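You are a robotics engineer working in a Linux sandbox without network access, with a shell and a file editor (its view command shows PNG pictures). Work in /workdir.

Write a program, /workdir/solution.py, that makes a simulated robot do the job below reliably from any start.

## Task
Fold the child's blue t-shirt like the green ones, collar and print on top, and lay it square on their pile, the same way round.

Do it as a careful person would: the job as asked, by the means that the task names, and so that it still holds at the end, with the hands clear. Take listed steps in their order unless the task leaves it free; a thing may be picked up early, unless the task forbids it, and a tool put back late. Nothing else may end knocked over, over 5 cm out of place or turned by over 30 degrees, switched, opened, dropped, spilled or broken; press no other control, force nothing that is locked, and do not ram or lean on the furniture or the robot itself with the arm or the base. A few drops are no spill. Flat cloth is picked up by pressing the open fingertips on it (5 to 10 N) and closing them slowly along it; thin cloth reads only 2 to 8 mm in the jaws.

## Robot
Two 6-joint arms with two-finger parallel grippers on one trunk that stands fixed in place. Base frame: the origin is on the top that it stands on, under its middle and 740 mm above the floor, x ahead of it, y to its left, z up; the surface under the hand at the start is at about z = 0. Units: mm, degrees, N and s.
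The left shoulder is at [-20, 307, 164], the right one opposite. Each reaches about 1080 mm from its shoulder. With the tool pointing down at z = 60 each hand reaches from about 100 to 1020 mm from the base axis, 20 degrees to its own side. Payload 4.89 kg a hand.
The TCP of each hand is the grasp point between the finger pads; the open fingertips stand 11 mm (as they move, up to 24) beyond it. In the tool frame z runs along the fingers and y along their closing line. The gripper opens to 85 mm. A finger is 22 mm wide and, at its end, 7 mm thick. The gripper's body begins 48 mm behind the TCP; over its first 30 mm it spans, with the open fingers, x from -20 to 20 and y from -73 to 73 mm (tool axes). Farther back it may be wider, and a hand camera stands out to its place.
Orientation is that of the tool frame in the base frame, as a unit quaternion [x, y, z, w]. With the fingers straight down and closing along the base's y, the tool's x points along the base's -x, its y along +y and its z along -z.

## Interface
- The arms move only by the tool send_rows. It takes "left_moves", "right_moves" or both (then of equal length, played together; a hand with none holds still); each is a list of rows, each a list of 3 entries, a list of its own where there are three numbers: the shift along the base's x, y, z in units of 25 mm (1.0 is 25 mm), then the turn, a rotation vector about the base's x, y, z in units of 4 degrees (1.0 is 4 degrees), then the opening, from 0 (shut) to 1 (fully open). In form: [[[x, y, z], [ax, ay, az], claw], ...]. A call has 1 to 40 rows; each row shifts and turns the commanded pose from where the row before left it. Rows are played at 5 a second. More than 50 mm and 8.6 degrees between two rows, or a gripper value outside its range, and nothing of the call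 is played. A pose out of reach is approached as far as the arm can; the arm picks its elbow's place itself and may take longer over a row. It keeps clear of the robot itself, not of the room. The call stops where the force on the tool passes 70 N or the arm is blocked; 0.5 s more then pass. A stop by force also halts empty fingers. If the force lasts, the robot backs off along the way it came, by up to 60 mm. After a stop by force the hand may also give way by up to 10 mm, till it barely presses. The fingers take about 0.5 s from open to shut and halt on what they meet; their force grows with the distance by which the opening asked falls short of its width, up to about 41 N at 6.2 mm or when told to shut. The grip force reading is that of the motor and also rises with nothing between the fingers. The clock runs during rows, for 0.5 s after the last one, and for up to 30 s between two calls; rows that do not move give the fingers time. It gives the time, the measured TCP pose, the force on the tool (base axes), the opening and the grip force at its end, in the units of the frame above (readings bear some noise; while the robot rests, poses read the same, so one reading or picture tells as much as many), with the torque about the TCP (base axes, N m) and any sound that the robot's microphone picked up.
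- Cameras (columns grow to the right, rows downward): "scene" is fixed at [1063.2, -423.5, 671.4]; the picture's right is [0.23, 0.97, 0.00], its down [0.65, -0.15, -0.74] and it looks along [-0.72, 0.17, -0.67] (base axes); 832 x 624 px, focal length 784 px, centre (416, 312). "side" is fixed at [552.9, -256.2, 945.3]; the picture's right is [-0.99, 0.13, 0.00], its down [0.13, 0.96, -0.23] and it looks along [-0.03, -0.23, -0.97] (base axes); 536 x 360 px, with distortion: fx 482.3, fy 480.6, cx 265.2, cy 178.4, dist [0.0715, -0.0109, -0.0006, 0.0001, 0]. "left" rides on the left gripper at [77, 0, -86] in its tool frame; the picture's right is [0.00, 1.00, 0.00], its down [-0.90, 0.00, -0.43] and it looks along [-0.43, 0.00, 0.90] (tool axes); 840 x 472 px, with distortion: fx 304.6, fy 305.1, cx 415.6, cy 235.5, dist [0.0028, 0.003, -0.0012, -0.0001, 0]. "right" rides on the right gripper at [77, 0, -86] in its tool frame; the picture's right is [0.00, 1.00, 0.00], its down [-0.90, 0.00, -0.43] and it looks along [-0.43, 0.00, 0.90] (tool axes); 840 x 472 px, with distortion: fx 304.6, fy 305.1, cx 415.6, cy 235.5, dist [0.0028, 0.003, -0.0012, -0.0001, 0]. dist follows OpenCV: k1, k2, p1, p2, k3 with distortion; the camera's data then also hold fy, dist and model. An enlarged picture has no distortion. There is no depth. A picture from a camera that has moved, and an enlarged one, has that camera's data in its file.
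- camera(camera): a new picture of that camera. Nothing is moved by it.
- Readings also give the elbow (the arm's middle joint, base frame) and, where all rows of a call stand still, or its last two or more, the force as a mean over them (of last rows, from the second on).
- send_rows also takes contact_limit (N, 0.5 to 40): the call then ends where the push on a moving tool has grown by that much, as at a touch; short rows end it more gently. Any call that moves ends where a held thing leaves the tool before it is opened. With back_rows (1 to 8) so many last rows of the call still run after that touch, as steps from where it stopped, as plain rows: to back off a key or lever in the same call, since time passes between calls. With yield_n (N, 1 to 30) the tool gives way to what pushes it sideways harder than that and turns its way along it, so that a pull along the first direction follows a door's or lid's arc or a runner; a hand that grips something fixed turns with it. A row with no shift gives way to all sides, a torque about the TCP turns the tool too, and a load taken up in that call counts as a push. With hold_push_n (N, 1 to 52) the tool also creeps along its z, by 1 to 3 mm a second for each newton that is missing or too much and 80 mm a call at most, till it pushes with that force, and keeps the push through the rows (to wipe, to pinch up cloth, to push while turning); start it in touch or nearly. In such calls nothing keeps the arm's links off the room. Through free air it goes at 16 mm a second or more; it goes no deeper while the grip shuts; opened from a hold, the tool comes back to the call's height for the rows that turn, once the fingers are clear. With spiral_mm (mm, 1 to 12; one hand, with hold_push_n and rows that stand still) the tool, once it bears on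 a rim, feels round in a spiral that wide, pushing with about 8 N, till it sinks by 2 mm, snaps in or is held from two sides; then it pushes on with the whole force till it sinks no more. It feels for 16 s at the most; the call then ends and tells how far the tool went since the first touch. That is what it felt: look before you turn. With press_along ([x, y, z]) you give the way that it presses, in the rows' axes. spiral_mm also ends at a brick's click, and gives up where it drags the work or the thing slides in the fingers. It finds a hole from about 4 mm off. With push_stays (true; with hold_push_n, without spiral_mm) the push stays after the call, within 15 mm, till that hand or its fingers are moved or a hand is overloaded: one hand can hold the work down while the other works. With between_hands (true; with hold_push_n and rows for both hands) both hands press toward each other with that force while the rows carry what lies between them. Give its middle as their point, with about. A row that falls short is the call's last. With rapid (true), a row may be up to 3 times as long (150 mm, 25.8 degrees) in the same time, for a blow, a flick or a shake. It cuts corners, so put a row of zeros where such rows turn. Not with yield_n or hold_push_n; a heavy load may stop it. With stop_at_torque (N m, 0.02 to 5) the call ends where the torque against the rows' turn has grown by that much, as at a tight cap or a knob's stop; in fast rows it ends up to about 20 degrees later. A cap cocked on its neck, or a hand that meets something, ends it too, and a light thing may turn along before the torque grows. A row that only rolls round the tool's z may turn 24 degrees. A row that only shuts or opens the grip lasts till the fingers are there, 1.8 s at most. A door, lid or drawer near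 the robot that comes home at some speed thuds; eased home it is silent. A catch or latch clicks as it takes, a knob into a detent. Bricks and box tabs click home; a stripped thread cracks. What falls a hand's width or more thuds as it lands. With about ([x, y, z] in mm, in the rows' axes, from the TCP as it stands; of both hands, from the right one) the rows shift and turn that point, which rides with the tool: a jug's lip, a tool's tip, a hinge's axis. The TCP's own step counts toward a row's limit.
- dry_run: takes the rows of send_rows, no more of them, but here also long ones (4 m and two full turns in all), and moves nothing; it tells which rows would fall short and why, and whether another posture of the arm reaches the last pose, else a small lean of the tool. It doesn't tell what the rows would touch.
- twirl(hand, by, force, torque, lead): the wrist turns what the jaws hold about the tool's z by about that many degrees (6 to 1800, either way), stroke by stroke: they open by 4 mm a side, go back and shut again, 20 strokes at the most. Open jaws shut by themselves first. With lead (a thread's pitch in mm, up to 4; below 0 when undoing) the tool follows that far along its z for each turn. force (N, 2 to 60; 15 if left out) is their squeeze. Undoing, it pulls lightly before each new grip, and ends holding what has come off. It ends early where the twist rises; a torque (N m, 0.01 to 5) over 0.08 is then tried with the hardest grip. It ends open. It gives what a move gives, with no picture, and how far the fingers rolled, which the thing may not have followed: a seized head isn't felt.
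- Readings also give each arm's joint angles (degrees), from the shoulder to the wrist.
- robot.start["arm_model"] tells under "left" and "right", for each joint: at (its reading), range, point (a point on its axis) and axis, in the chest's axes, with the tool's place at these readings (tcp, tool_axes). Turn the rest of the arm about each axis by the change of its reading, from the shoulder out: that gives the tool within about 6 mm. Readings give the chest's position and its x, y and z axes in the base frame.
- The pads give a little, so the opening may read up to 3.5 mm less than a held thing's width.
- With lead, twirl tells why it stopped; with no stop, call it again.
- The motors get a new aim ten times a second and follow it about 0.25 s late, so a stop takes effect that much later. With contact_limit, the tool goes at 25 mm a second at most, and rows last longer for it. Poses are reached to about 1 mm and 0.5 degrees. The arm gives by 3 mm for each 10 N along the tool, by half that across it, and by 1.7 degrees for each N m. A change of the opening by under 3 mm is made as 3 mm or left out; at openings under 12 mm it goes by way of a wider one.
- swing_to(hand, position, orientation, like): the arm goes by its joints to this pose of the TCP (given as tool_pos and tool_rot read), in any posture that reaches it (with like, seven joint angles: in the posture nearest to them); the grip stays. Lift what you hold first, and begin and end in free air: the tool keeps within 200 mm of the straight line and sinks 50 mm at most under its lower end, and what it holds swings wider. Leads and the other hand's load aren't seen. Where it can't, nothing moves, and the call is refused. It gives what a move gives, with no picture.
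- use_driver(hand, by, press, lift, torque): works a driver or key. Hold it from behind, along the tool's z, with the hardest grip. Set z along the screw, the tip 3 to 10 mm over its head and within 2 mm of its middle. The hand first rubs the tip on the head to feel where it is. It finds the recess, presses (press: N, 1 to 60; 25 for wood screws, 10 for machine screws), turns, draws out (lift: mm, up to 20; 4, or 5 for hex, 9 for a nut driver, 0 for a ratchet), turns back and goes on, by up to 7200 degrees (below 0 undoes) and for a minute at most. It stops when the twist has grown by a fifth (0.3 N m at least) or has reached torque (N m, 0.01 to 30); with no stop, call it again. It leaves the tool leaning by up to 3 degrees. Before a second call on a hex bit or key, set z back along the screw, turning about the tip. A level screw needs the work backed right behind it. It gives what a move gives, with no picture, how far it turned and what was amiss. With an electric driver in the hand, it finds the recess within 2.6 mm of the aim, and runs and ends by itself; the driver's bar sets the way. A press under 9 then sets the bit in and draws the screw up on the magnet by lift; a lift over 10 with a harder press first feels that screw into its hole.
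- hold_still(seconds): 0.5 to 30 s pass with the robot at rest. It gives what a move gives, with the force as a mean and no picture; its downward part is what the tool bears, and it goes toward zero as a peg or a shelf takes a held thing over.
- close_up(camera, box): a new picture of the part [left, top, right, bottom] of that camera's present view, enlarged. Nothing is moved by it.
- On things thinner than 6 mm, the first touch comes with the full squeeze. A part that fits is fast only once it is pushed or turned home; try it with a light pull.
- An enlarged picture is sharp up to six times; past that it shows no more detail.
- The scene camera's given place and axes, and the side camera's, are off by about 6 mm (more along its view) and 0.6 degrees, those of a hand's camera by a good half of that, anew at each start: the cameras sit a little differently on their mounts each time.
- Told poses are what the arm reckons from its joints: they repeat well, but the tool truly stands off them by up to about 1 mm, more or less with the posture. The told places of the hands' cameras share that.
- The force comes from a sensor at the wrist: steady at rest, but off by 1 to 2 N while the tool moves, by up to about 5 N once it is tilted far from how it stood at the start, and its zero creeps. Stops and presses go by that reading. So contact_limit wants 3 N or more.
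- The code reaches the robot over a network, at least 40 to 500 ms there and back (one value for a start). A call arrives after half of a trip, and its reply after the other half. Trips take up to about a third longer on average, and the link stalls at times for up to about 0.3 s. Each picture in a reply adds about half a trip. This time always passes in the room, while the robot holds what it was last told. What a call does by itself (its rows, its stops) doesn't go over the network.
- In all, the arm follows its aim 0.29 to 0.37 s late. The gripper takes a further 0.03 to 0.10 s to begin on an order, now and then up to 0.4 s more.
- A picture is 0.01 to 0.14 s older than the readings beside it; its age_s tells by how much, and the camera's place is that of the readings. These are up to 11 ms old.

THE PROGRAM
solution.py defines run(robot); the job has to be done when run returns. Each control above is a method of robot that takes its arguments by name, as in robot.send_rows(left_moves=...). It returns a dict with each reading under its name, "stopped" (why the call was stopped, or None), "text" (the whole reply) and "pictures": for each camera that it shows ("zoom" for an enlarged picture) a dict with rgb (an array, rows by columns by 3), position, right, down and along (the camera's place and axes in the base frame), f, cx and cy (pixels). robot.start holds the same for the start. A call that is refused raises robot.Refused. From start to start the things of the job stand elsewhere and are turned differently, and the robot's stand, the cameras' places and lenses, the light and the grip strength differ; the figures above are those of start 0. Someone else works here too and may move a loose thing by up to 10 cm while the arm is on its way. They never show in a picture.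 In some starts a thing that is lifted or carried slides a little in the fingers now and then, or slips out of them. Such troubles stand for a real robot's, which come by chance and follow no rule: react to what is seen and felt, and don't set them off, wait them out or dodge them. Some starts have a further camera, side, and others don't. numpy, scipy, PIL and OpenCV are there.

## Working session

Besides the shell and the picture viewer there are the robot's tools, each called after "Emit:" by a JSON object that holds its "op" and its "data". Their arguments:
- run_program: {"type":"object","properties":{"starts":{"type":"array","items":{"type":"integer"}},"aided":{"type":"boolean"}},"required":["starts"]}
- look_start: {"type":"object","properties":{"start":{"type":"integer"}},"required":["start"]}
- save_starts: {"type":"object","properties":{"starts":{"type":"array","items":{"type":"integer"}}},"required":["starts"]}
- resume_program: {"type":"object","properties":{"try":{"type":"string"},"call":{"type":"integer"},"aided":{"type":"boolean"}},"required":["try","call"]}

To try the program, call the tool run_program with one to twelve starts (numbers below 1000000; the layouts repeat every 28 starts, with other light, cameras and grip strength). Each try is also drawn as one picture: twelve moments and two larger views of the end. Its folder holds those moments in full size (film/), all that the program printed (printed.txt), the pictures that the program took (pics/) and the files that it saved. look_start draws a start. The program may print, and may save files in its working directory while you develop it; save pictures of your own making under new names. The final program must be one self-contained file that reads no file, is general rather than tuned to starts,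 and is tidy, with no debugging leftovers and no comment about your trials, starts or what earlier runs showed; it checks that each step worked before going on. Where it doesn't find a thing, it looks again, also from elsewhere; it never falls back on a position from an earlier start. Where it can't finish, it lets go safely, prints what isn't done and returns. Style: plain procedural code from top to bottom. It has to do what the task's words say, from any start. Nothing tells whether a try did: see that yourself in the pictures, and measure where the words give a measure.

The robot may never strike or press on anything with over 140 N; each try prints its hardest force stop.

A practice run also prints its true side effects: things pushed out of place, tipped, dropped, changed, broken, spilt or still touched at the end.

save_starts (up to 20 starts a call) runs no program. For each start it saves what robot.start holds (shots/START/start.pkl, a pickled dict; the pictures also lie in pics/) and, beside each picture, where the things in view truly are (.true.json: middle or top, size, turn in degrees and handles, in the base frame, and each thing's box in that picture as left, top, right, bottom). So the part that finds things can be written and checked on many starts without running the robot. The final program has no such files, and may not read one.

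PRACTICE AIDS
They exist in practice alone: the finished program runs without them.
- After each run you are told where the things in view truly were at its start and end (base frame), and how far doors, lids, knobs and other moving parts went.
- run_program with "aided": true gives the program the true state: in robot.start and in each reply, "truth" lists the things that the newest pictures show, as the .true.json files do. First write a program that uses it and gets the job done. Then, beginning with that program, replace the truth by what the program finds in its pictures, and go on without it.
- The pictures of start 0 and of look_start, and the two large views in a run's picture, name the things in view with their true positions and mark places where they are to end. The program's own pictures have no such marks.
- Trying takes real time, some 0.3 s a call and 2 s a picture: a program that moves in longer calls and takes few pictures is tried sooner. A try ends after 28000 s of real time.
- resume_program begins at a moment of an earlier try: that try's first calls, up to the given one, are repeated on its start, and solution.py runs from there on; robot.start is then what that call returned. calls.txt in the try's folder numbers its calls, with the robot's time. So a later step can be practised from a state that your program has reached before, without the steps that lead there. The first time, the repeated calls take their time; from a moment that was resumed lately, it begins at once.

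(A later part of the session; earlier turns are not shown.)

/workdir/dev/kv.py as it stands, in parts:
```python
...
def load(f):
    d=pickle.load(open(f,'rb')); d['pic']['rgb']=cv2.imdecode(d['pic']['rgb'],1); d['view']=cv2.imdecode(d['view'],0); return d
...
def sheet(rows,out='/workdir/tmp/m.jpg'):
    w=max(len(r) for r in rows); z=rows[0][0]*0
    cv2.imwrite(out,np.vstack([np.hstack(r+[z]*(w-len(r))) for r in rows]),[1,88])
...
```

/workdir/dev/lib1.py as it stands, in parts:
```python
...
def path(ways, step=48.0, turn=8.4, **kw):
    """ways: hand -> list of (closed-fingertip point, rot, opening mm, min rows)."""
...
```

Emit:
{"op": "run_program", "data": {"starts": [1,7,9,20,15,5], "aided": true}}

```text
start 1: the program ran to its end; ended at 221 s after 90 calls; force stops 0; side effects: none; picture: runs/014_start1/film.png
truly, at the start (base frame, mm): blue t-shirt middle [541.0, -264.0, 21.0], its own corners (two of the hem, then the upper outer ends) [[501.0, -276.0, 3.0], [501.0, -301.0, 2.0], [597.0, -342.0, 1.0], [406.0, -237.0, 2.0]], the middle of its top edge [517.0, -220.0, 1.0], 29% lying open; folded green t-shirt middle [302.0, -490.0, 31.0], turned 20.0 degrees; folded green t-shirt middle [293.0, -487.0, 10.0], turned 17.0 degrees
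truly, at the end (base frame, mm): blue t-shirt middle [411.0, -75.0, 6.0], its own corners (two of the hem, then the upper outer ends) [[611.0, 93.0, 8.0], [615.0, -215.0, 11.0], [324.0, -313.0, 9.0], [280.0, 145.0, 10.0]], the middle of its top edge [375.0, -71.0, 2.0], 76% lying open; folded green t-shirt middle [302.0, -490.0, 31.0], turned 20.0 degrees; folded green t-shirt middle [293.0, -487.0, 10.0], turned 17.0 degrees
Not done: the shirt could not be spread flat.

start 7: the program ran to its end; ended at 207 s after 84 calls; force stops 0; side effects: none; picture: runs/014_start7/film.png
truly, at the start (base frame, mm): blue t-shirt middle [674.0, -366.0, 21.0], its own corners (two of the hem, then the upper outer ends) [[648.0, -399.0, 3.0], [661.0, -419.0, 2.0], [764.0, -400.0, 1.0], [547.0, -420.0, 2.0]], the middle of its top edge [630.0, -344.0, 1.0], 29% lying open; folded green t-shirt middle [434.0, -579.0, 31.0], turned 69.0 degrees; folded green t-shirt middle [424.0, -578.0, 10.0], turned 66.0 degrees
truly, at the end (base frame, mm): blue t-shirt middle [454.0, -604.0, 63.0], its own corners (two of the hem, then the upper outer ends) [[360.0, -580.0, 70.0], [357.0, -580.0, 65.0], [424.0, -635.0, 74.0], [453.0, -672.0, 45.0]], the middle of its top edge [369.0, -540.0, 59.0], 20% lying open; folded green t-shirt middle [459.0, -566.0, 31.0], turned 64.0 degrees; folded green t-shirt middle [433.0, -574.0, 10.0], turned 65.0 degrees

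start 9: the program ran to its end; ended at 247 s after 104 calls; force stops 0; side effects: none; picture: runs/014_start9/film.png
truly, at the start (base frame, mm): blue t-shirt middle [281.0, 208.0, 21.0], its own corners (two of the hem, then the upper outer ends) [[310.0, 177.0, 3.0], [332.0, 187.0, 2.0], [330.0, 291.0, 1.0], [314.0, 74.0, 2.0]], the middle of its top edge [252.0, 168.0, 1.0], 28% lying open; folded green t-shirt middle [466.0, -1.0, 31.0], turned 113.0 degrees; folded green t-shirt middle [463.0, -10.0, 10.0], turned 110.0 degrees
truly, at the end (base frame, mm): blue t-shirt middle [463.0, -8.0, 64.0], its own corners (two of the hem, then the upper outer ends) [[389.0, -50.0, 74.0], [380.0, -27.0, 65.0], [443.0, -27.0, 88.0], [403.0, -62.0, 63.0]], the middle of its top edge [368.0, -19.0, 53.0], 20% lying open
Not done: the folded shirt's print is not on top.

start 20: the program ran to its end; ended at 212 s after 88 calls; force stops 0; side effects: none; picture: runs/014_start20/film.png
truly, at the start (base frame, mm): blue t-shirt middle [258.0, 261.0, 21.0], its own corners (two of the hem, then the upper outer ends) [[279.0, 225.0, 3.0], [303.0, 230.0, 2.0], [322.0, 333.0, 1.0], [262.0, 123.0, 2.0]], the middle of its top edge [221.0, 228.0, 1.0], 28% lying open; folded green t-shirt middle [471.0, -18.0, 31.0], turned 140.0 degrees; folded green t-shirt middle [468.0, -32.0, 10.0], turned 137.0 degrees
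truly, at the end (base frame, mm): blue t-shirt middle [485.0, -13.0, 64.0], its own corners (two of the hem, then the upper outer ends) [[435.0, -69.0, 62.0], [426.0, -65.0, 61.0], [499.0, -40.0, 80.0], [447.0, -84.0, 59.0]], the middle of its top edge [394.0, -53.0, 47.0], 21% lying open

start 15: the program ran to its end; ended at 231 s after 101 calls; force stops 0; side effects: none; picture: runs/014_start15/film.png
truly, at the start (base frame, mm): blue t-shirt middle [218.0, 187.0, 21.0], its own corners (two of the hem, then the upper outer ends) [[237.0, 150.0, 3.0], [261.0, 153.0, 2.0], [287.0, 254.0, 1.0], [212.0, 49.0, 2.0]], the middle of its top edge [179.0, 157.0, 1.0], 29% lying open; folded green t-shirt middle [366.0, -17.0, 31.0], turned 162.0 degrees; folded green t-shirt middle [365.0, -25.0, 10.0], turned 159.0 degrees
truly, at the end (base frame, mm): blue t-shirt middle [361.0, -16.0, 58.0], its own corners (two of the hem, then the upper outer ends) [[354.0, -135.0, 62.0], [318.0, -130.0, 47.0], [406.0, 42.0, 73.0], [400.0, -78.0, 43.0]], the middle of its top edge [414.0, 1.0, 43.0], 26% lying open

start 5: the program ran to its end; ended at 372 s after 144 calls; force stops 0; side effects: none; picture: runs/014_start5/film.png
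truly, at the start (base frame, mm): blue t-shirt middle [307.0, 239.0, 21.0], its own corners (two of the hem, then the upper outer ends) [[319.0, 199.0, 3.0], [344.0, 199.0, 2.0], [386.0, 295.0, 1.0], [279.0, 104.0, 2.0]], the middle of its top edge [264.0, 215.0, 1.0], 28% lying open; folded green t-shirt middle [454.0, 57.0, 31.0], turned 138.0 degrees; folded green t-shirt middle [450.0, 46.0, 10.0], turned 135.0 degrees
truly, at the end (base frame, mm): blue t-shirt middle [344.0, 0.0, 39.0], its own corners (two of the hem, then the upper outer ends) [[276.0, -85.0, 19.0], [241.0, -76.0, 16.0], [253.0, -125.0, 13.0], [527.0, 89.0, 52.0]], the middle of its top edge [353.0, 38.0, 69.0], 29% lying open
Not done: the folded shirt's print is not on top.
```

```bash
cd /workdir && python dev/kv.py 014 1 7 9 && cp tmp/m.jpg tmp/m1.jpg && python dev/kv.py 014 20 15 5 && cp tmp/m.jpg tmp/m2.jpg; for n in 1 7; do echo == $n; grep -v -E "^  #|^  pic|^   T|^plan" runs/014_start$n/log.txt | cut -c1-170; done
```

```text
== 1
table (-84 229) 45 1920 840
pile (303 -492) 110 181 222
site (610 -80) 180 56 False ((59 -65) (56 14))
still right 0.0 24420
still left 0.0 24296
hem (504 -100) 175 296 1.0 -16
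still right 0.0 22684
still left 0.0 23252
hem (618 -72) 179 307 1.0 -5.8
spread (618 -72) 178 393 24 -248 221 129988
site (610 -80) 180 56 False ((59 -243) (56 14))
still right 0.0 24336
still left 0.0 24320
hem (552 -90) 175 306 1.0 -4.9
still right 0.0 20260
still left 0.0 23224
hem (618 -76) 181 315 1.0 -6.2
spread (618 -76) 179 326 13 -255 227 114680
site (610 -80) 180 56 False ((59 -231) (56 14))
still right 0.0 24268
still left 0.0 24264
hem (552 -88) 178 313 1.0 -7.0
still right 0.0 20280
still left 0.0 23228
hem (616 -70) 180 313 1.0 -8.8
spread (616 -70) -179 321 2.2 -251 231 113336
== 7
table (255 -98) 45 1362 822
pile (438 -580) 158 179 215
site (610 -80) 180 56 False ((59 -99) (56 11))
still right 0.0 24168
still left 0.0 16036
hem (492 -90) 177 290 1.0 -15
still right 0.0 23040
still left 0.0 22884
hem (620 -78) 180 303 1.0 -2.0
spread (620 -78) 180 425 0.1 -244 240 139908
beyond -1 79
beyond -1 159
still right 0.0 22980
still left 0.0 23524
body (624 -85) 180
beyond -1 -9.0
beyond -1 -11
beyond 1 74
beyond 1 156
still right 0.0 22608
still left 0.0 23248
body (627 -92) 179
beyond 1 0.9
beyond 1 -3.0
strip (633 -88) 179 428 0.2
still right 0.0 24896
still left 0.0 24812
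strip (635 -87) 178 201 0.7
pile (438 -578) 159 178 216
packet (539 -80) -2.1 167 208 30844
tow -14 (278 -518) (390 -561)
still right 24 23868
pivot (278 -518) (271 -550) 12856
pivot (390 -561) (391 -580) 11328
packet (451 -596) 153 152 213 26260
```

View /workdir/tmp/m1.jpg

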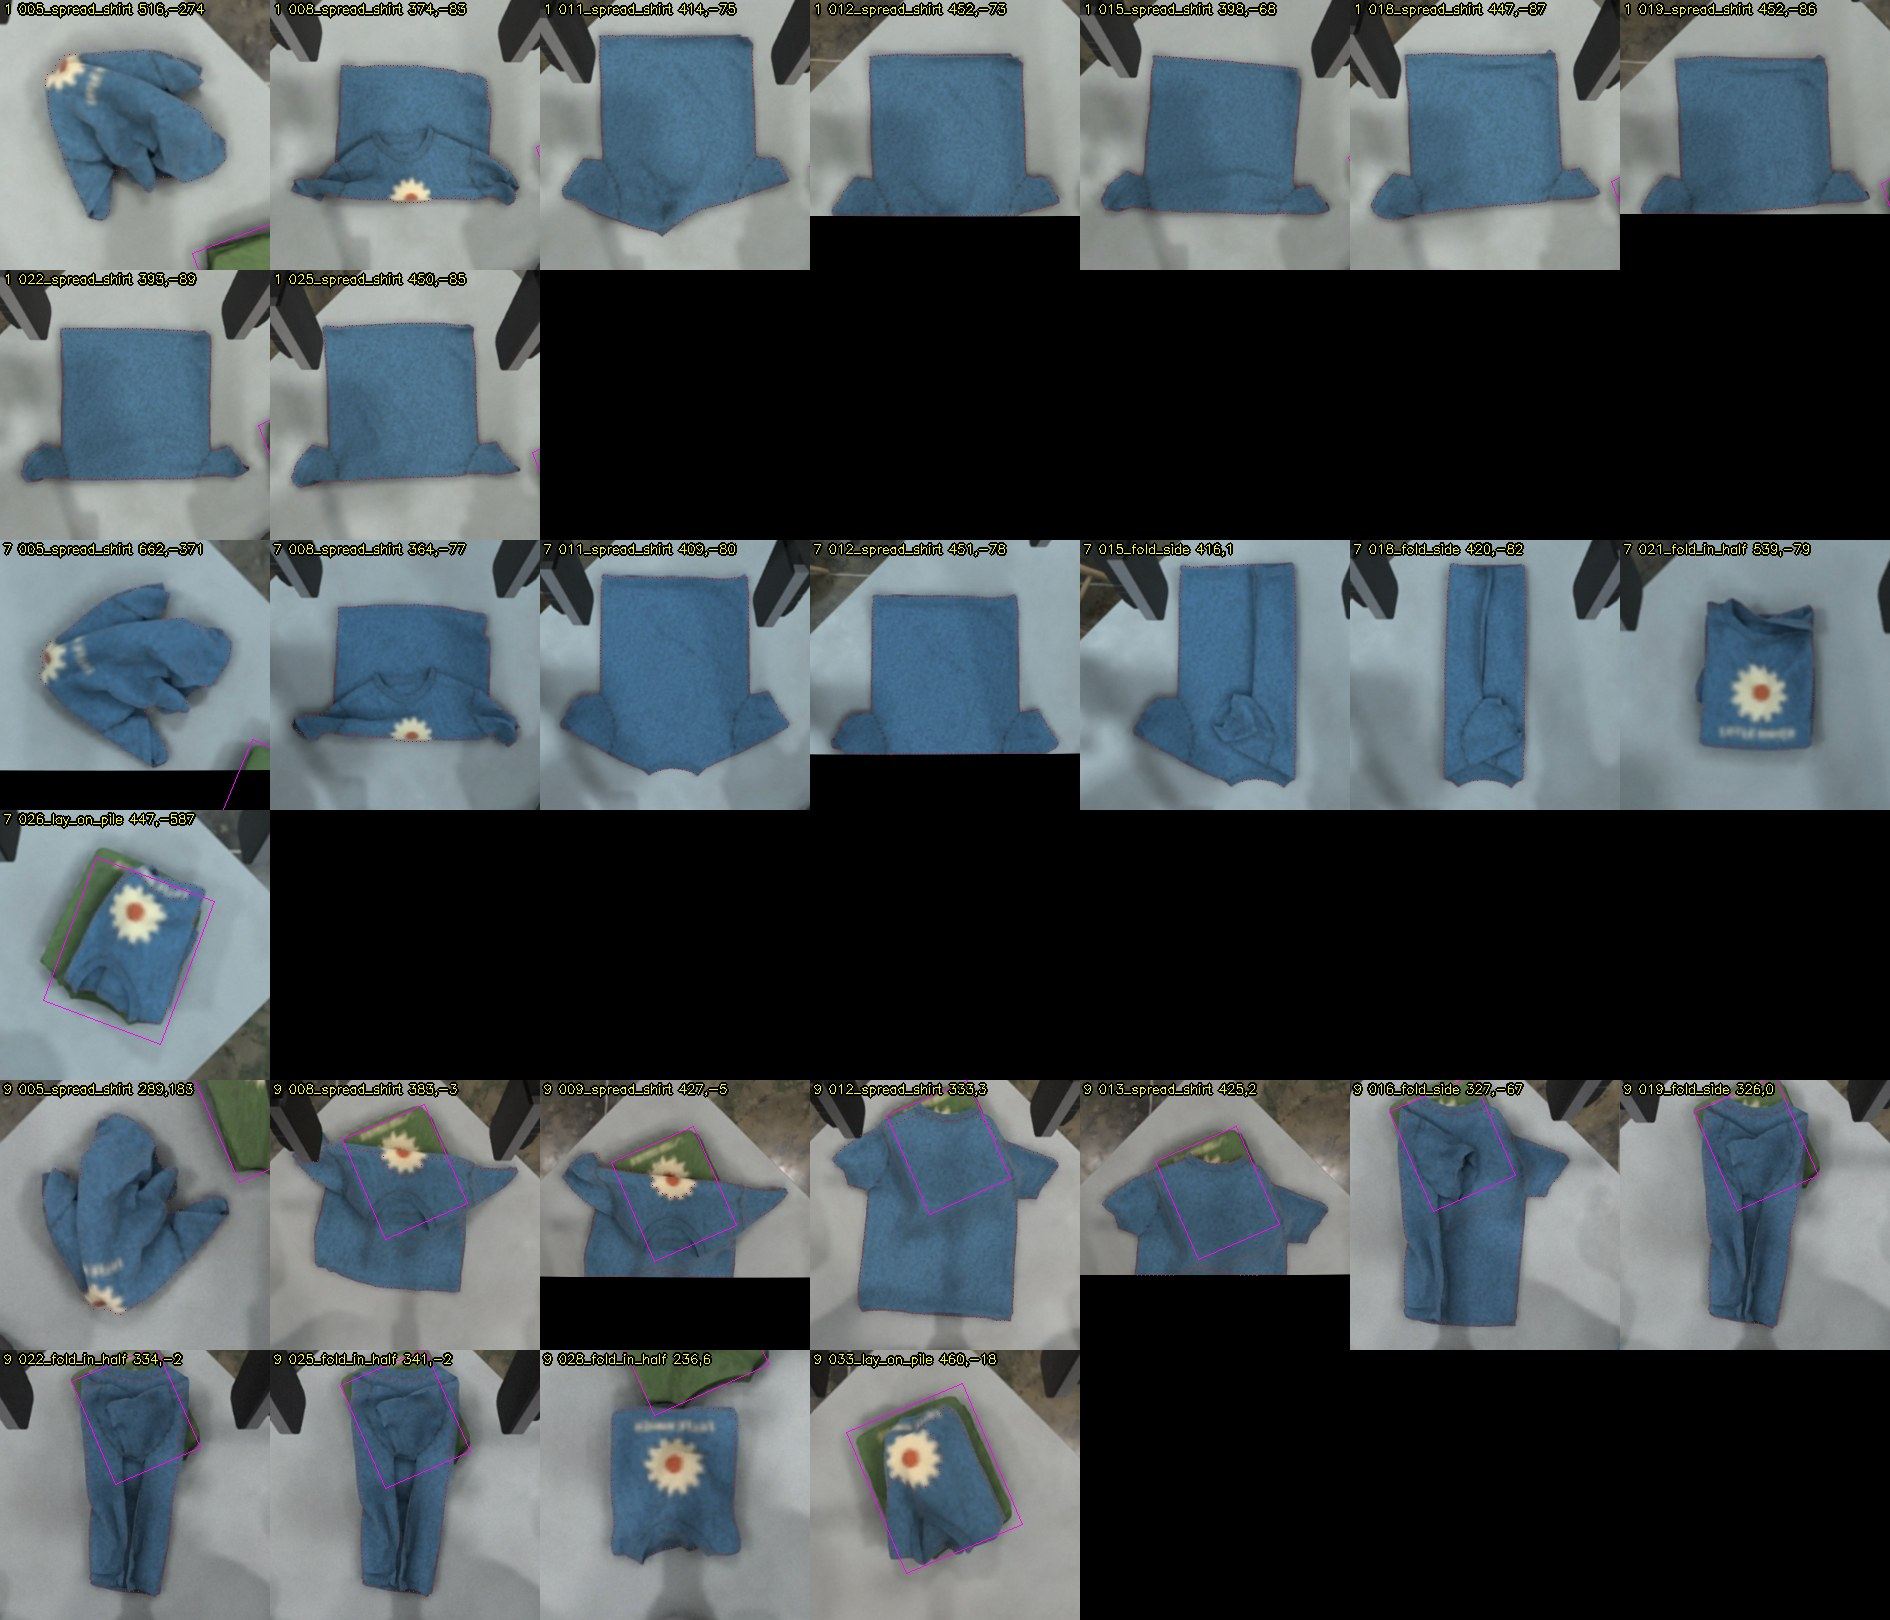

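View /workdir/tmp/m2.jpg

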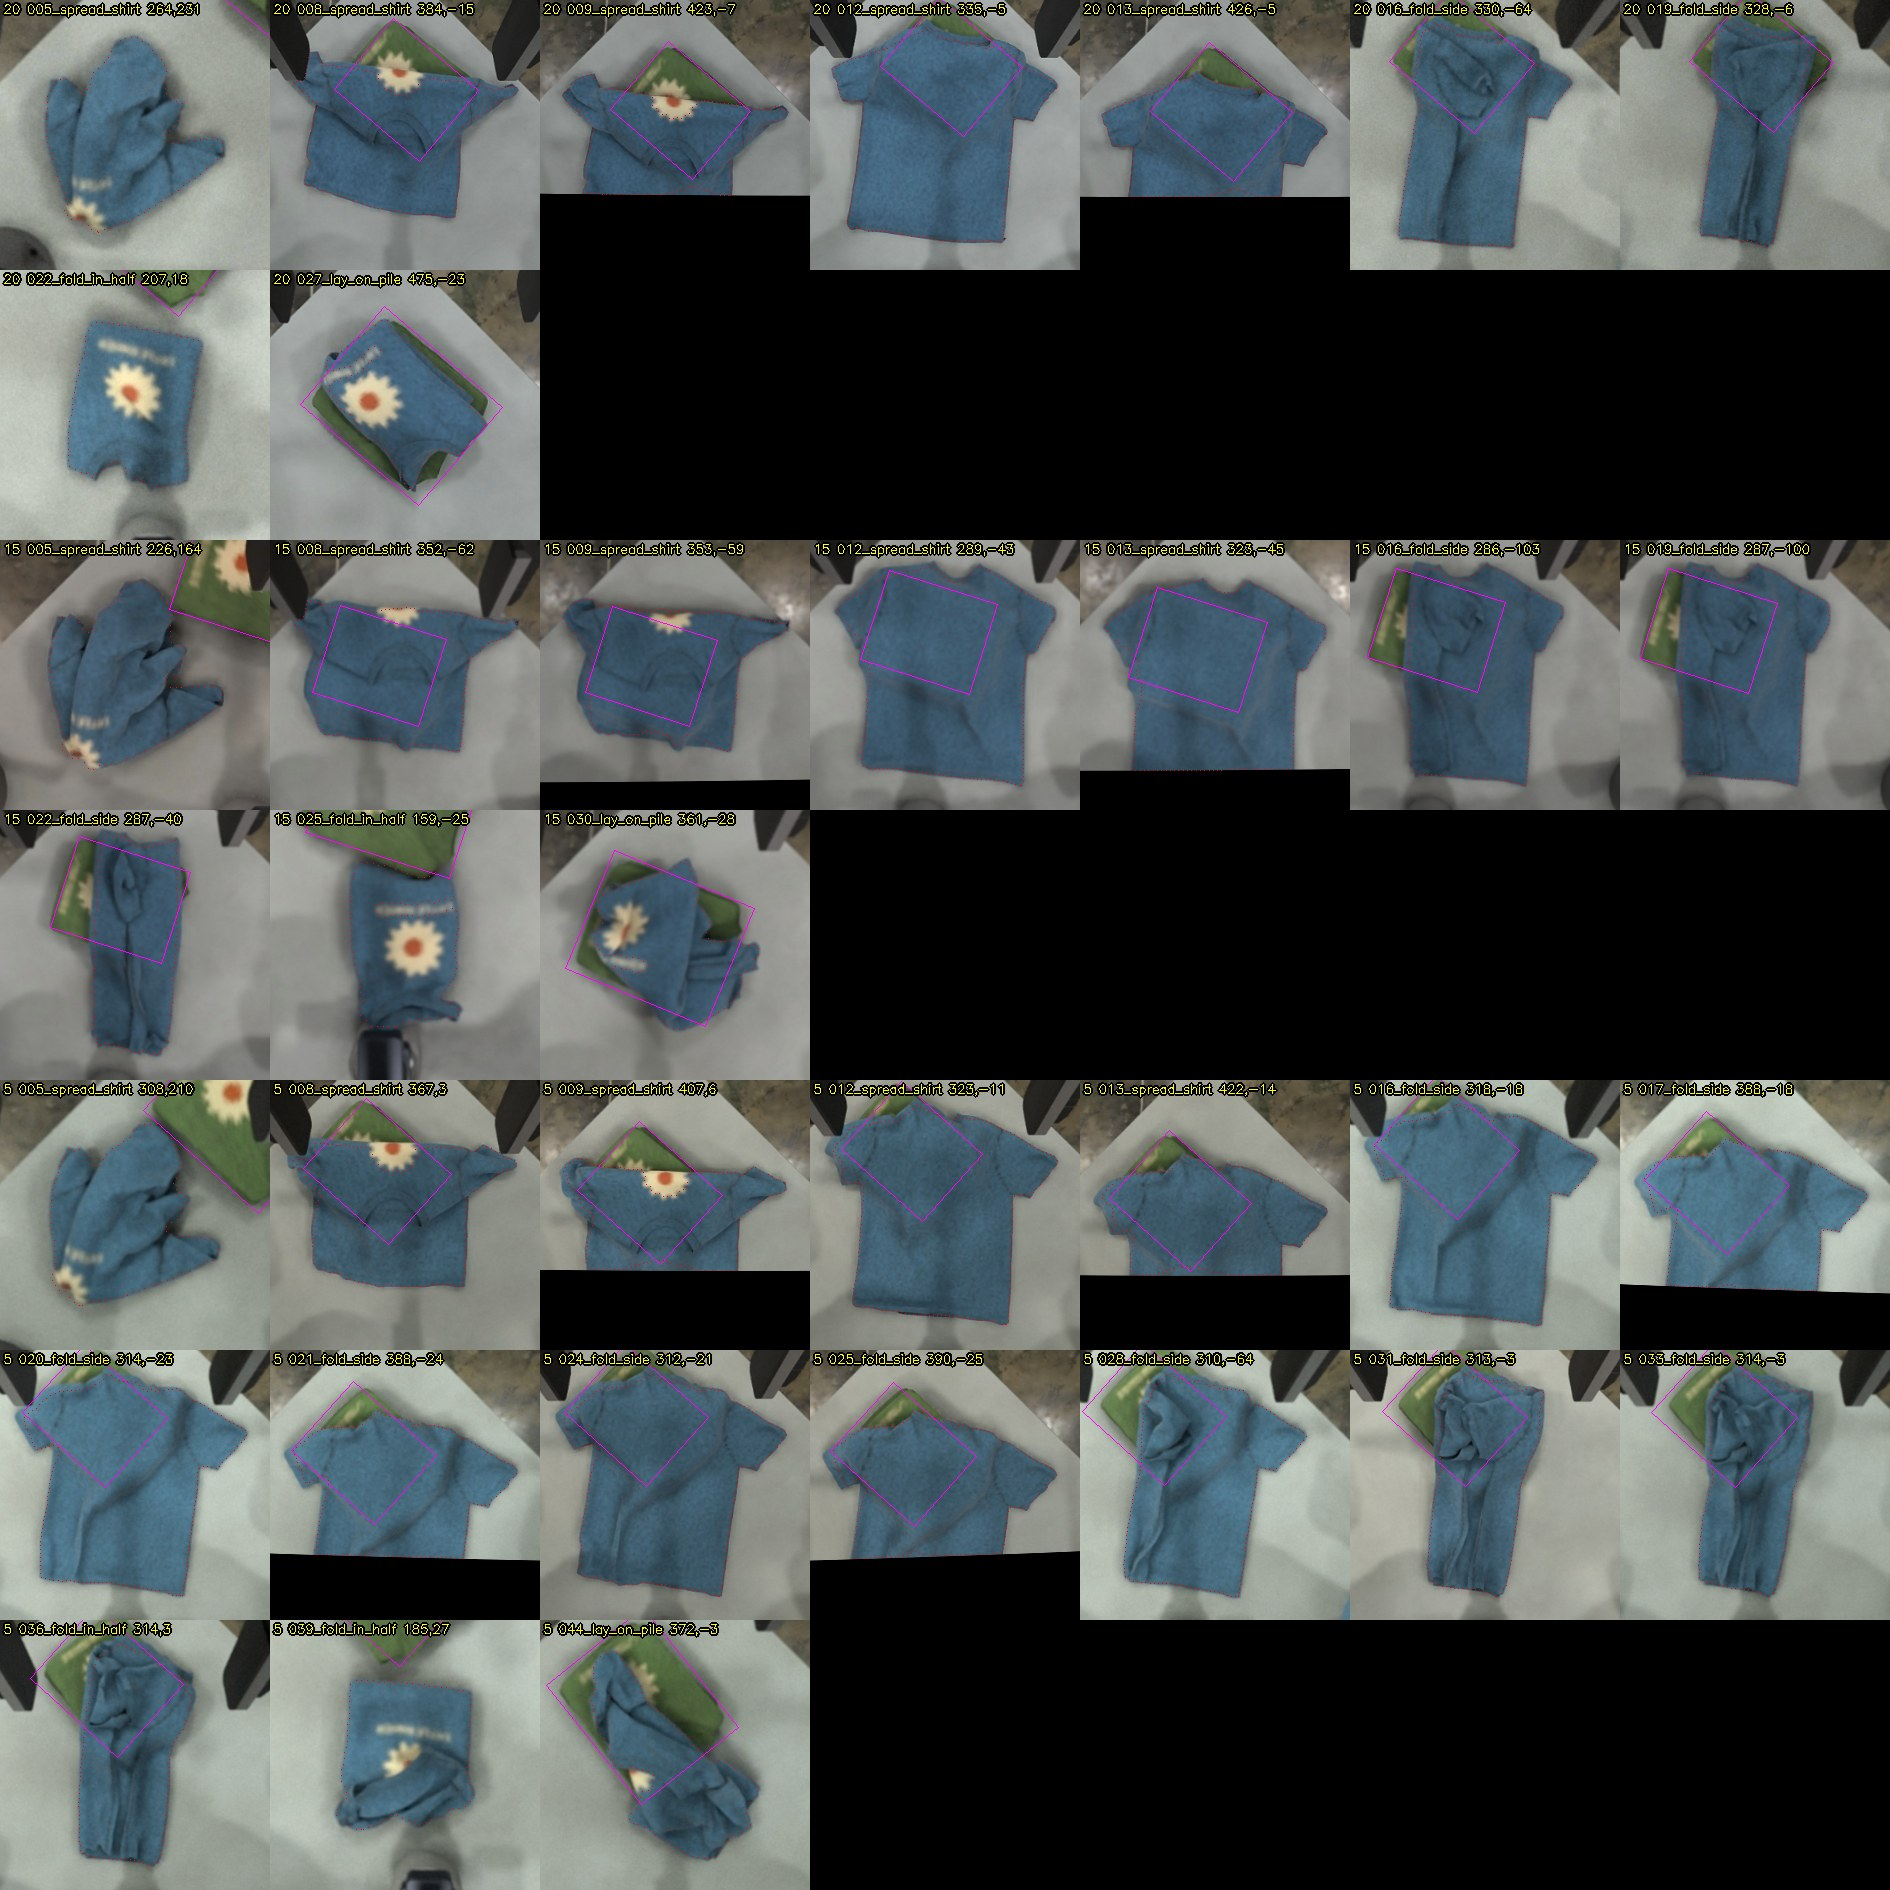

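```bash
cd /workdir && for n in 7 20 9; do echo == $n; awk '/^packet/{f=1} f' runs/014_start$n/log.txt | grep -v "^plan"| cut -c1-190; done; for n in 1 7 9 20 15 5; do grep -o "real [0-9]*" runs/014_start$n/log.txt | awk '{s+=$2} END{print s/60}'; done; ls runs/014_start20/film; ls -la --time-style=full-iso runs/014_start*/film.png
```

```text
== 7
packet (539 -80) -2.1 167 208 30844
tow -14 (278 -518) (390 -561)
  #70 t=174.3 real 8 (l (400 469 323) w85.2 F (0.1 -0.3 0.0) off2) (r (449 -76 104) w34.4 F (0.3 0.2 0.2) off586) 
   T ((616 -85 15) (619 -83 9.0) (552 -27 31) (509 0.0 12) (609 -93 40)) 0.22 53
  pic 23 still_there right
still right 24 23868
  #72 t=175.9 real 8 (r (449 -77 35) w34.4 F (0.5 0.2 1.6) off69) 
  #73 t=177.2 real 14 (r (449 -77 33) w34.8 F (0.3 0.0 3.8) off1) 
  #74 t=183.9 real 98 (r (449 -76 33) w6.8 F (0.2 0.2 2.9) off1) 
  #75 t=192.7 real 102 (r (337 -656 133) w6.0 F (-0.1 -0.5 -2.1) off591) 
  #76 t=195.6 real 45 (r (418 -571 133) w4.8 F (0.2 -1.6 -1.4) off110) 
   T ((251 -578 23) (249 -588 20) (312 -606 81) (360 -641 51) (267 -543 14)) 0.14 129
  pic 24 felt_pivot right
pivot (278 -518) (271 -550) 12856
  #78 t=198.6 real 44 (r (531 -614 133) w4.8 F (0.9 -1.4 -1.6) off120) 
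   T ((360 -581 70) (357 -580 65) (428 -631 74) (460 -667 48) (367 -540 59)) 0.19 129
  pic 25 felt_pivot right
pivot (390 -561) (391 -580) 11328
  #80 t=200.2 real 22 (r (526 -618 81) w4.8 F (1.0 -1.3 4.0) off54) 
  #81 t=202.3 real 27 (r (537 -622 167) w33.6 F (0.7 -1.3 -1.8) off88) 
  #82 t=205.0 real 4 (l (400 470 323) w85.2 F (0.1 0.1 0.3) off1) (r (511 -578 402) w85.2 F (1.1 -1.1 -1.4) off240) 
   T ((360 -580 70) (357 -580 65) (424 -635 74) (453 -672 45) (369 -540 59)) 0.20 96
  pic 26 lay_on_pile right
packet (451 -596) 153 152 213 26260
  #84 t=206.9 real 3 (l (400 470 323) w85.2 F (0.1 0.0 0.3) off1) (r (400 -470 324) w85.2 F (0.5 -0.3 -0.1) off168) 
== 20
packet (206 19) 173 176 224 35060
tow 3.1 (309 -210) (439 -58)
  #72 t=177.9 real 7 (l (400 470 323) w85.3 F (-0.1 -0.5 0.2) off1) (r (302 6.7 108) w34.3 F (0.3 0.5 0.5) off377) 
   T ((142 20 10) (142 32 10) (203 -14 27) (133 3.0 9.0) (117 37 9.0)) 0.25 47
  pic 24 still_there right
still right 0.0 23624
  #74 t=179.7 real 7 (r (302 6.2 38) w34.3 F (0.2 0.1 0.8) off69) 
  #75 t=181.0 real 14 (r (302 6.1 34) w34.3 F (0.7 0.3 1.6) off1) 
  #76 t=182.6 real 18 (r (302 6.2 32) w34.3 F (0.4 0.4 3.5) off0) 
  #77 t=184.5 real 24 (r (302 6.3 30) w34.3 F (0.1 -0.5 7.1) off0) 
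  #78 t=186.5 real 25 (r (303 6.4 32) w8.4 F (1.1 0.5 8.3) off1) 
  #79 t=195.3 real 97 (r (416 -108 134) w6.5 F (1.5 -0.6 -0.1) off193) 
  #80 t=196.3 real 12 (r (407 -97 134) w6.5 F (1.6 -0.8 -0.1) off14) 
   T ((355 -201 11) (357 -190 9.0) (376 -195 69) (355 -220 8.0) (316 -170 2.0)) 0.17 130
  pic 25 felt_pivot right
pivot (309 -210) (356 -186) 12372
  #82 t=199.2 real 38 (r (538 55 134) w6.5 F (0.8 -0.6 0.4) off201) 
   T ((434 -72 61) (425 -68 60) (495 -42 85) (447 -86 58) (391 -54 46)) 0.20 130
  pic 26 felt_pivot right
pivot (439 -58) (446 -58) 12800
  #84 t=201.0 real 21 (r (542 58 80) w6.5 F (0.9 0.2 2.5) off54) 
  #85 t=202.8 real 19 (r (550 68 167) w34.3 F (1.1 0.1 0.2) off88) 
  #86 t=207.6 real 9 (l (400 470 323) w85.3 F (0.2 -0.8 0.1) off1) (r (547 -19 402) w82.9 F (1.4 0.5 0.0) off248) 
   T ((435 -69 62) (426 -65 61) (499 -40 80) (447 -84 59) (394 -53 47)) 0.21 95
  pic 27 lay_on_pile right
packet (483 -19) -49 226 151 27020
  #88 t=211.5 real 5 (l (400 470 323) w85.3 F (0.0 -0.8 0.6) off1) (r (400 -471 323) w82.9 F (0.6 0.4 0.7) off478) 
== 9
packet (236 6.0) -180 180 216 35876
tow 8.5 (275 -86) (422 -23)
  #89 t=217.2 real 7 (l (399 470 323) w83.2 F (0.2 0.0 -0.3) off2) (r (328 6.3 145) w34.0 F (0.4 0.0 0.0) off326) 
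   T ((175 -12 12) (177 19 13) (220 -14 38) (172 -30 12) (146 8.0 2.0)) 0.25 45
  pic 30 still_there right
still right 16 24460
  #91 t=219.0 real 3 (r (329 6.4 76) w33.5 F (-0.1 0.1 0.7) off68) 
  #92 t=220.3 real 7 (r (329 6.3 68) w33.5 F (-0.2 -0.2 0.5) off1) 
  #93 t=221.8 real 13 (r (329 6.0 62) w33.5 F (-0.4 -0.6 2.8) off0) 
  #94 t=223.8 real 16 (r (329 6.1 59) w34.0 F (-0.2 -1.0 6.5) off0) 
  #95 t=225.7 real 16 (r (329 6.4 59) w2.5 F (-0.3 -0.1 0.6) off1) 
  #96 t=232.3 real 66 (r (413 -27 134) w2.0 F (-0.5 0.0 -0.3) off114) 
   T ((291 -136 17) (289 -106 10) (312 -114 60) (297 -151 14) (254 -101 2.0)) 0.18 118
  pic 31 felt_pivot right
pivot (275 -86) (291 -118) 9236
  #98 t=235.8 real 40 (r (560 36 134) w2.0 F (-0.9 0.4 -0.1) off160) 
   T ((387 -53 72) (379 -28 65) (439 -28 91) (402 -63 62) (366 -21 52)) 0.20 119
  pic 32 felt_pivot right
pivot (422 -23) (396 -33) 11092
  #100 t=237.6 real 18 (r (560 36 81) w2.0 F (-0.4 0.8 2.7) off54) 
  #101 t=239.3 real 18 (r (572 42 167) w34.0 F (-0.6 0.3 0.1) off87) 
  #102 t=243.3 real 6 (l (399 470 323) w83.2 F (-0.3 0.2 -0.2) off2) (r (542 -2.9 402) w84.8 F (-0.4 0.7 -0.1) off240) 
   T ((389 -50 74) (380 -27 65) (443 -27 88) (403 -62 63) (368 -19 53)) 0.20 98
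  pic 33 lay_on_pile right
  #104 t=247.4 real 5 (l (399 470 323) w83.2 F (-0.1 0.0 -0.2) off2) (r (400 -470 324) w84.8 F (0.2 0.1 0.6) off492) 
22.8667
23.6
27.75
23.9833
26.5667
38.3
00_0s.png
01_15s.png
02_36s.png
03_48s.png
04_67s.png
05_82s.png
06_104s.png
07_119s.png
08_141s.png
09_161s.png
10_195s.png
11_212s.png
-rw-r--r-- 1 agent agent 1447818 1970-01-01 00:00:00.000000000 +0000 runs/014_start1/film.png
-rw-r--r-- 1 agent agent 1458057 1970-01-01 00:00:00.000000000 +0000 runs/014_start15/film.png
-rw-r--r-- 1 agent agent 1443033 1970-01-01 00:00:00.000000000 +0000 runs/014_start20/film.png
-rw-r--r-- 1 agent agent 1409310 1970-01-01 00:00:00.000000000 +0000 runs/014_start5/film.png
-rw-r--r-- 1 agent agent 1203950 1970-01-01 00:00:00.000000000 +0000 runs/014_start7/film.png
-rw-r--r-- 1 agent agent 1414549 1970-01-01 00:00:00.000000000 +0000 runs/014_start9/film.png
```

```bash
cd /workdir && python - <<'E'
import sys; sys.path.insert(0,'dev')
from kv import *
rows=[]
for n in (7,20,9):
    fs=sorted(glob.glob(f'runs/014_start{n}/k_*.pkl'))[-4:]
    r=[]
    for f in fs[:3]:
        d=load(f); im=d['pic']['rgb'][...,::-1][:,120:720].copy(); cv2.putText(im,f[9:],(5,20),0,.6,(0,255,255),2); r.append(im)
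    rows.append(r)
sheet(rows)
E
```

```text
(no output)
```

View /workdir/tmp/m.jpg

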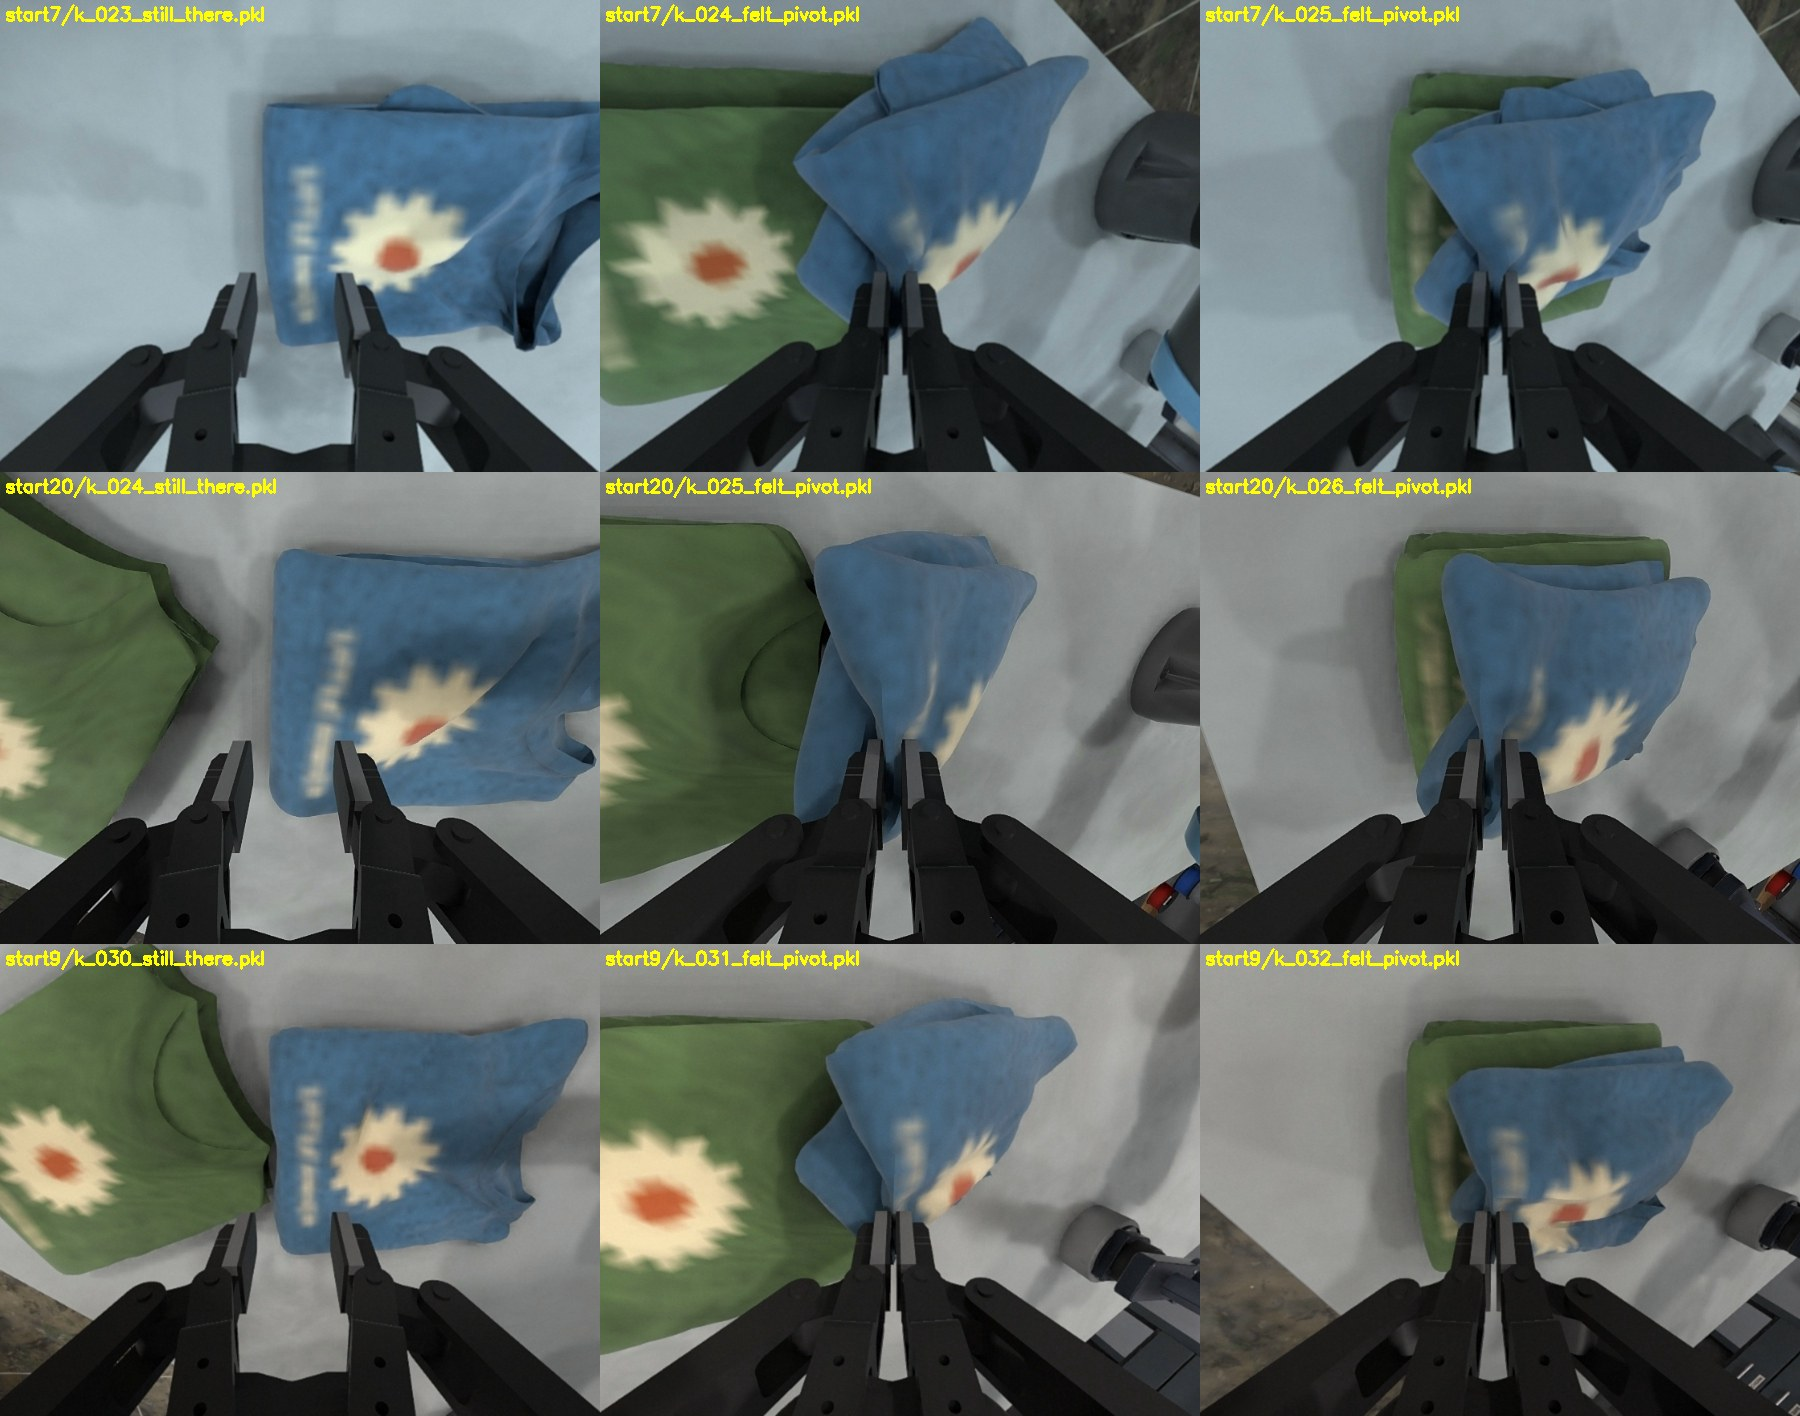

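```bash
cd /workdir && for r in 008 009 010 011 012 013; do d=$(ls -d runs/${r}_* | head -1); echo "== $r: $(ls -d runs/${r}_* | wc -l) $(ls $d | grep ^v_ | tr '\n' ' ')"; done; d=$(ls -d runs/011_* | head -1); sed -n '/^def run/,$p' $d/solution.py | head -90; grep -n "getcwd\|VAR" runs/013_start1/solution.py | head
```

```text
== 008: 0 
== 009: 6 v_00_s1.pkl v_01_s2.pkl v_02_flap1.pkl v_03_flap-1.pkl v_04_half.pkl v_05_hangL.pkl v_06_hangR.pkl v_07_hangS.pkl v_08_end.pkl 
== 010: 6 v_00_s1.pkl v_01_s2.pkl v_02_flaps.pkl v_03_half.pkl v_04_hangS.pkl v_05_end.pkl v_06_endS.pkl 
== 011: 6 v_00_s1.pkl v_01_s2.pkl v_02_flaps.pkl v_03_half.pkl v_04_hangS.pkl v_05_end.pkl v_06_endS.pkl 
== 012: 6 v_00_s1.pkl v_01_s2.pkl v_02_untuck.pkl v_03_flaps.pkl v_04_half.pkl v_05_hangS.pkl v_06_end.pkl v_07_endS.pkl v_08_end.pkl 
== 013: 6 v_00_s1.pkl v_01_s2.pkl v_02_flaps.pkl v_03_half.pkl v_04_dragS.pkl v_05_end.pkl v_06_endS.pkl 
def run(robot):
    init(robot); var=variant(robot); print("variant",var)
    th=[t for t in robot.start["truth"] if "blue" in t["name"]][0]
    B,A=np.array(th["own_corners"][2][:2]),np.array(th["own_corners"][3][:2])
    pa,pb=A+[7,19],B+[2,1]
    go2((P(pa+[-20,80],180),down(15),48),(P(pb,180),down(-20),48))
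    pinch({"left":(pa,down(15)),"right":(pb,down(-20))},48,thick=4,hover=60)
    path({"left":[(P(pa,130),),([560,Y0+190,340],down(60))],"right":[(P(pb,130),),([560,Y0-190,340],down(-60))]})
    yl,yr=stretch()
    lay([(560,276),(500,191),(340,36),(260,12)],yl,yr); release(HANDS,45)
    C=look("s1",380)
    a=C[(C@[1,1]).argmax()]; b=C[(C@[1,-1]).argmax()]; u=unit(a-b); n=np.array([u[1],-u[0]]); n*=-np.sign(n[0])
    print("hem",a,b)
    pl,pr=a-u*18+n*11,b+u*18+n*11; w=125
    go2((P(pl,130),down(0),26),(P(pr,130),down(0),26))
    pinch({"left":(pl,down(0)),"right":(pr,down(0))},26)
    x0=200
    path({"left":[(P(pl,100),),([380,Y0+w,450],),([x0,Y0+w,450],)],"right":[(P(pr,100),),([380,Y0-w,450],),([x0,Y0-w,450],)]})
    yl,yr=stretch()
    lay([(x0,405),(x0+60,320),(x0+320,50),(x0+400,8)],yl,yr)
    release(HANDS,30)
    C=look("s2",400)
    mid=C[(C[:,0]>400)&(C[:,0]<500)]; yc=(mid[:,1].max()+mid[:,1].min())/2
    mode,t0,inset="perp",0,9; t1,Us,Uh=[(35,96,88),(35,93,78),(20,93,78),(20,96,82),(35,93,78),(10,96,82)][var]
    for s in(1,-1):
        far,near=("left","right") if s==1 else ("right","left")
        hc=C[(C@[1,s]).argmax()]; q=C[abs(C[:,0]-(hc[0]-20))<3]; he=q[(q[:,1]*s).argmax()]
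        se=C[(C[:,1]*s)>(C[:,1]*s).max()-3].mean(0); print("edge",he,se,yc)
        flap({far:(he,Uh),near:(se,Us)},s,0,yc,mode,t0,t1,inset)
        if s==1: go2(([400,250,200],down(0)),([400,-250,200],down(0)))
    C=look("flaps",400,8)
    def end(y,sg): q=C[abs(C[:,1]-y)<8]; return (q[:,0]*sg).max()*sg
    hemfirst=True
    xh=(end(yc+62,1)+end(yc-62,1))/2; xn=(end(yc+50,-1)+end(yc-50,-1))/2; print("ends",xh,xn)
    if hemfirst:
        pl,pr=np.array([end(yc+64,1)-14,yc+64]),np.array([end(yc-64,1)-14,yc-64]); xe=xn+[55,55,35,40,55,55][var]; sg=-1; t1=0
    else:
        pl,pr=np.array([end(yc+68,-1)+12,yc+68]),np.array([end(yc-68,-1)+12,yc-68]); xe=xh-8; sg=1; t1=50
    d=np.array([-sg*1.,0]); y=np.array([0,1.])
    RR=lambda t:(lean(lean(down(0),-y,8),d,t),lean(lean(down(0),y,8),d,t))
    go2((P(pl+[0,20],130),RR(0)[0],26),(P(pr-[0,20],130),RR(0)[1],26))
    pinch({"left":(pl,RR(0)[0]),"right":(pr,RR(0)[1])},26,thick=5)
    xs=(pl[0]+pr[0])/2; xm=(xs+xe)/2; R=abs(xe-xs)/2
    arc=[(xm-sg*R*np.cos(a),R*0.8*np.sin(a)+6+16*a/np.pi,t1*a/np.pi) for a in np.radians([25,55,90,125,155,180])]
    path({h:[([x,p[1],z],RR(t)[k]) for x,z,t in arc] for k,(h,p) in enumerate((("left",pl),("right",pr)))},step=35)
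    release(HANDS,26)
    C=look("half",(xm+xe)/2,10)
    w,inset,tilt=[(36,14,0),(36,14,0),(36,30,0),(56,26,0),(26,12,0),(36,18,0)][var]
    xf=end(yc,-sg); L=229; out=np.array([-sg*1.,0]); p=np.array([xf,yc])-out*inset; print("fold",xf)
    g=[t for t in robot.start["truth"] if "green" in t["name"]]; g=max(g,key=lambda t:t["centre"][2])
    c=np.array(g["centre"][:2]); col=np.array([np.cos(np.radians(g["yaw"]+90)),np.sin(np.radians(g["yaw"]+90))])
    turn=wrap(ang(-col)-(ang(-out) if hemfirst else ang(out)))
    y0=90*np.sign(-turn)
    R0=down(y0); R1=down(y0+turn); print("turn",turn,y0)
    q=C[abs(C[:,0]-xf+45)<8]; p[1]=(q[:,1].max()+q[:,1].min())/2; print("centre",p,yc,q[:,1].max()-q[:,1].min())
    go("right",P(p,130),R0,w)
    pinch({"right":(p,lean(R0,-out,tilt))},w,thick=3 if tilt else 8)
    path({"right":[(P(p-out*30,70),),(P(p-out*120,190),R0),(P(p-out*150,310),)]},step=35)
    s0=c+col*(L/2+5)
    Rh=lean(R1,col,35 if var==5 else 0)
    path({"right":[(P(s0+[60,0],310),Rh),(P(s0,310),None,None,3)]},step=35)
    S["r"]=robot.hold_still(seconds=0.6); snap("scene","hangS")
    Lp=L-12; t1=30
    path({"right":[(P(s0-col*Lp*s,42+8+Lp*z),lean(R1,col,35 if var==5 else t1*s)) for s,z in((0,0.98),(0.25,0.86),(0.6,0.6),(0.85,0.32),(1,0.05))]},step=30)
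    release(["right"],w)
    go("right",P(c+[80,0],330),down(0,-25),85); snap("right","end"); snap("scene","endS")ls: cannot access 'runs/008_*': No such file or directory
ls: cannot access 'runs/008_*': No such file or directory
```

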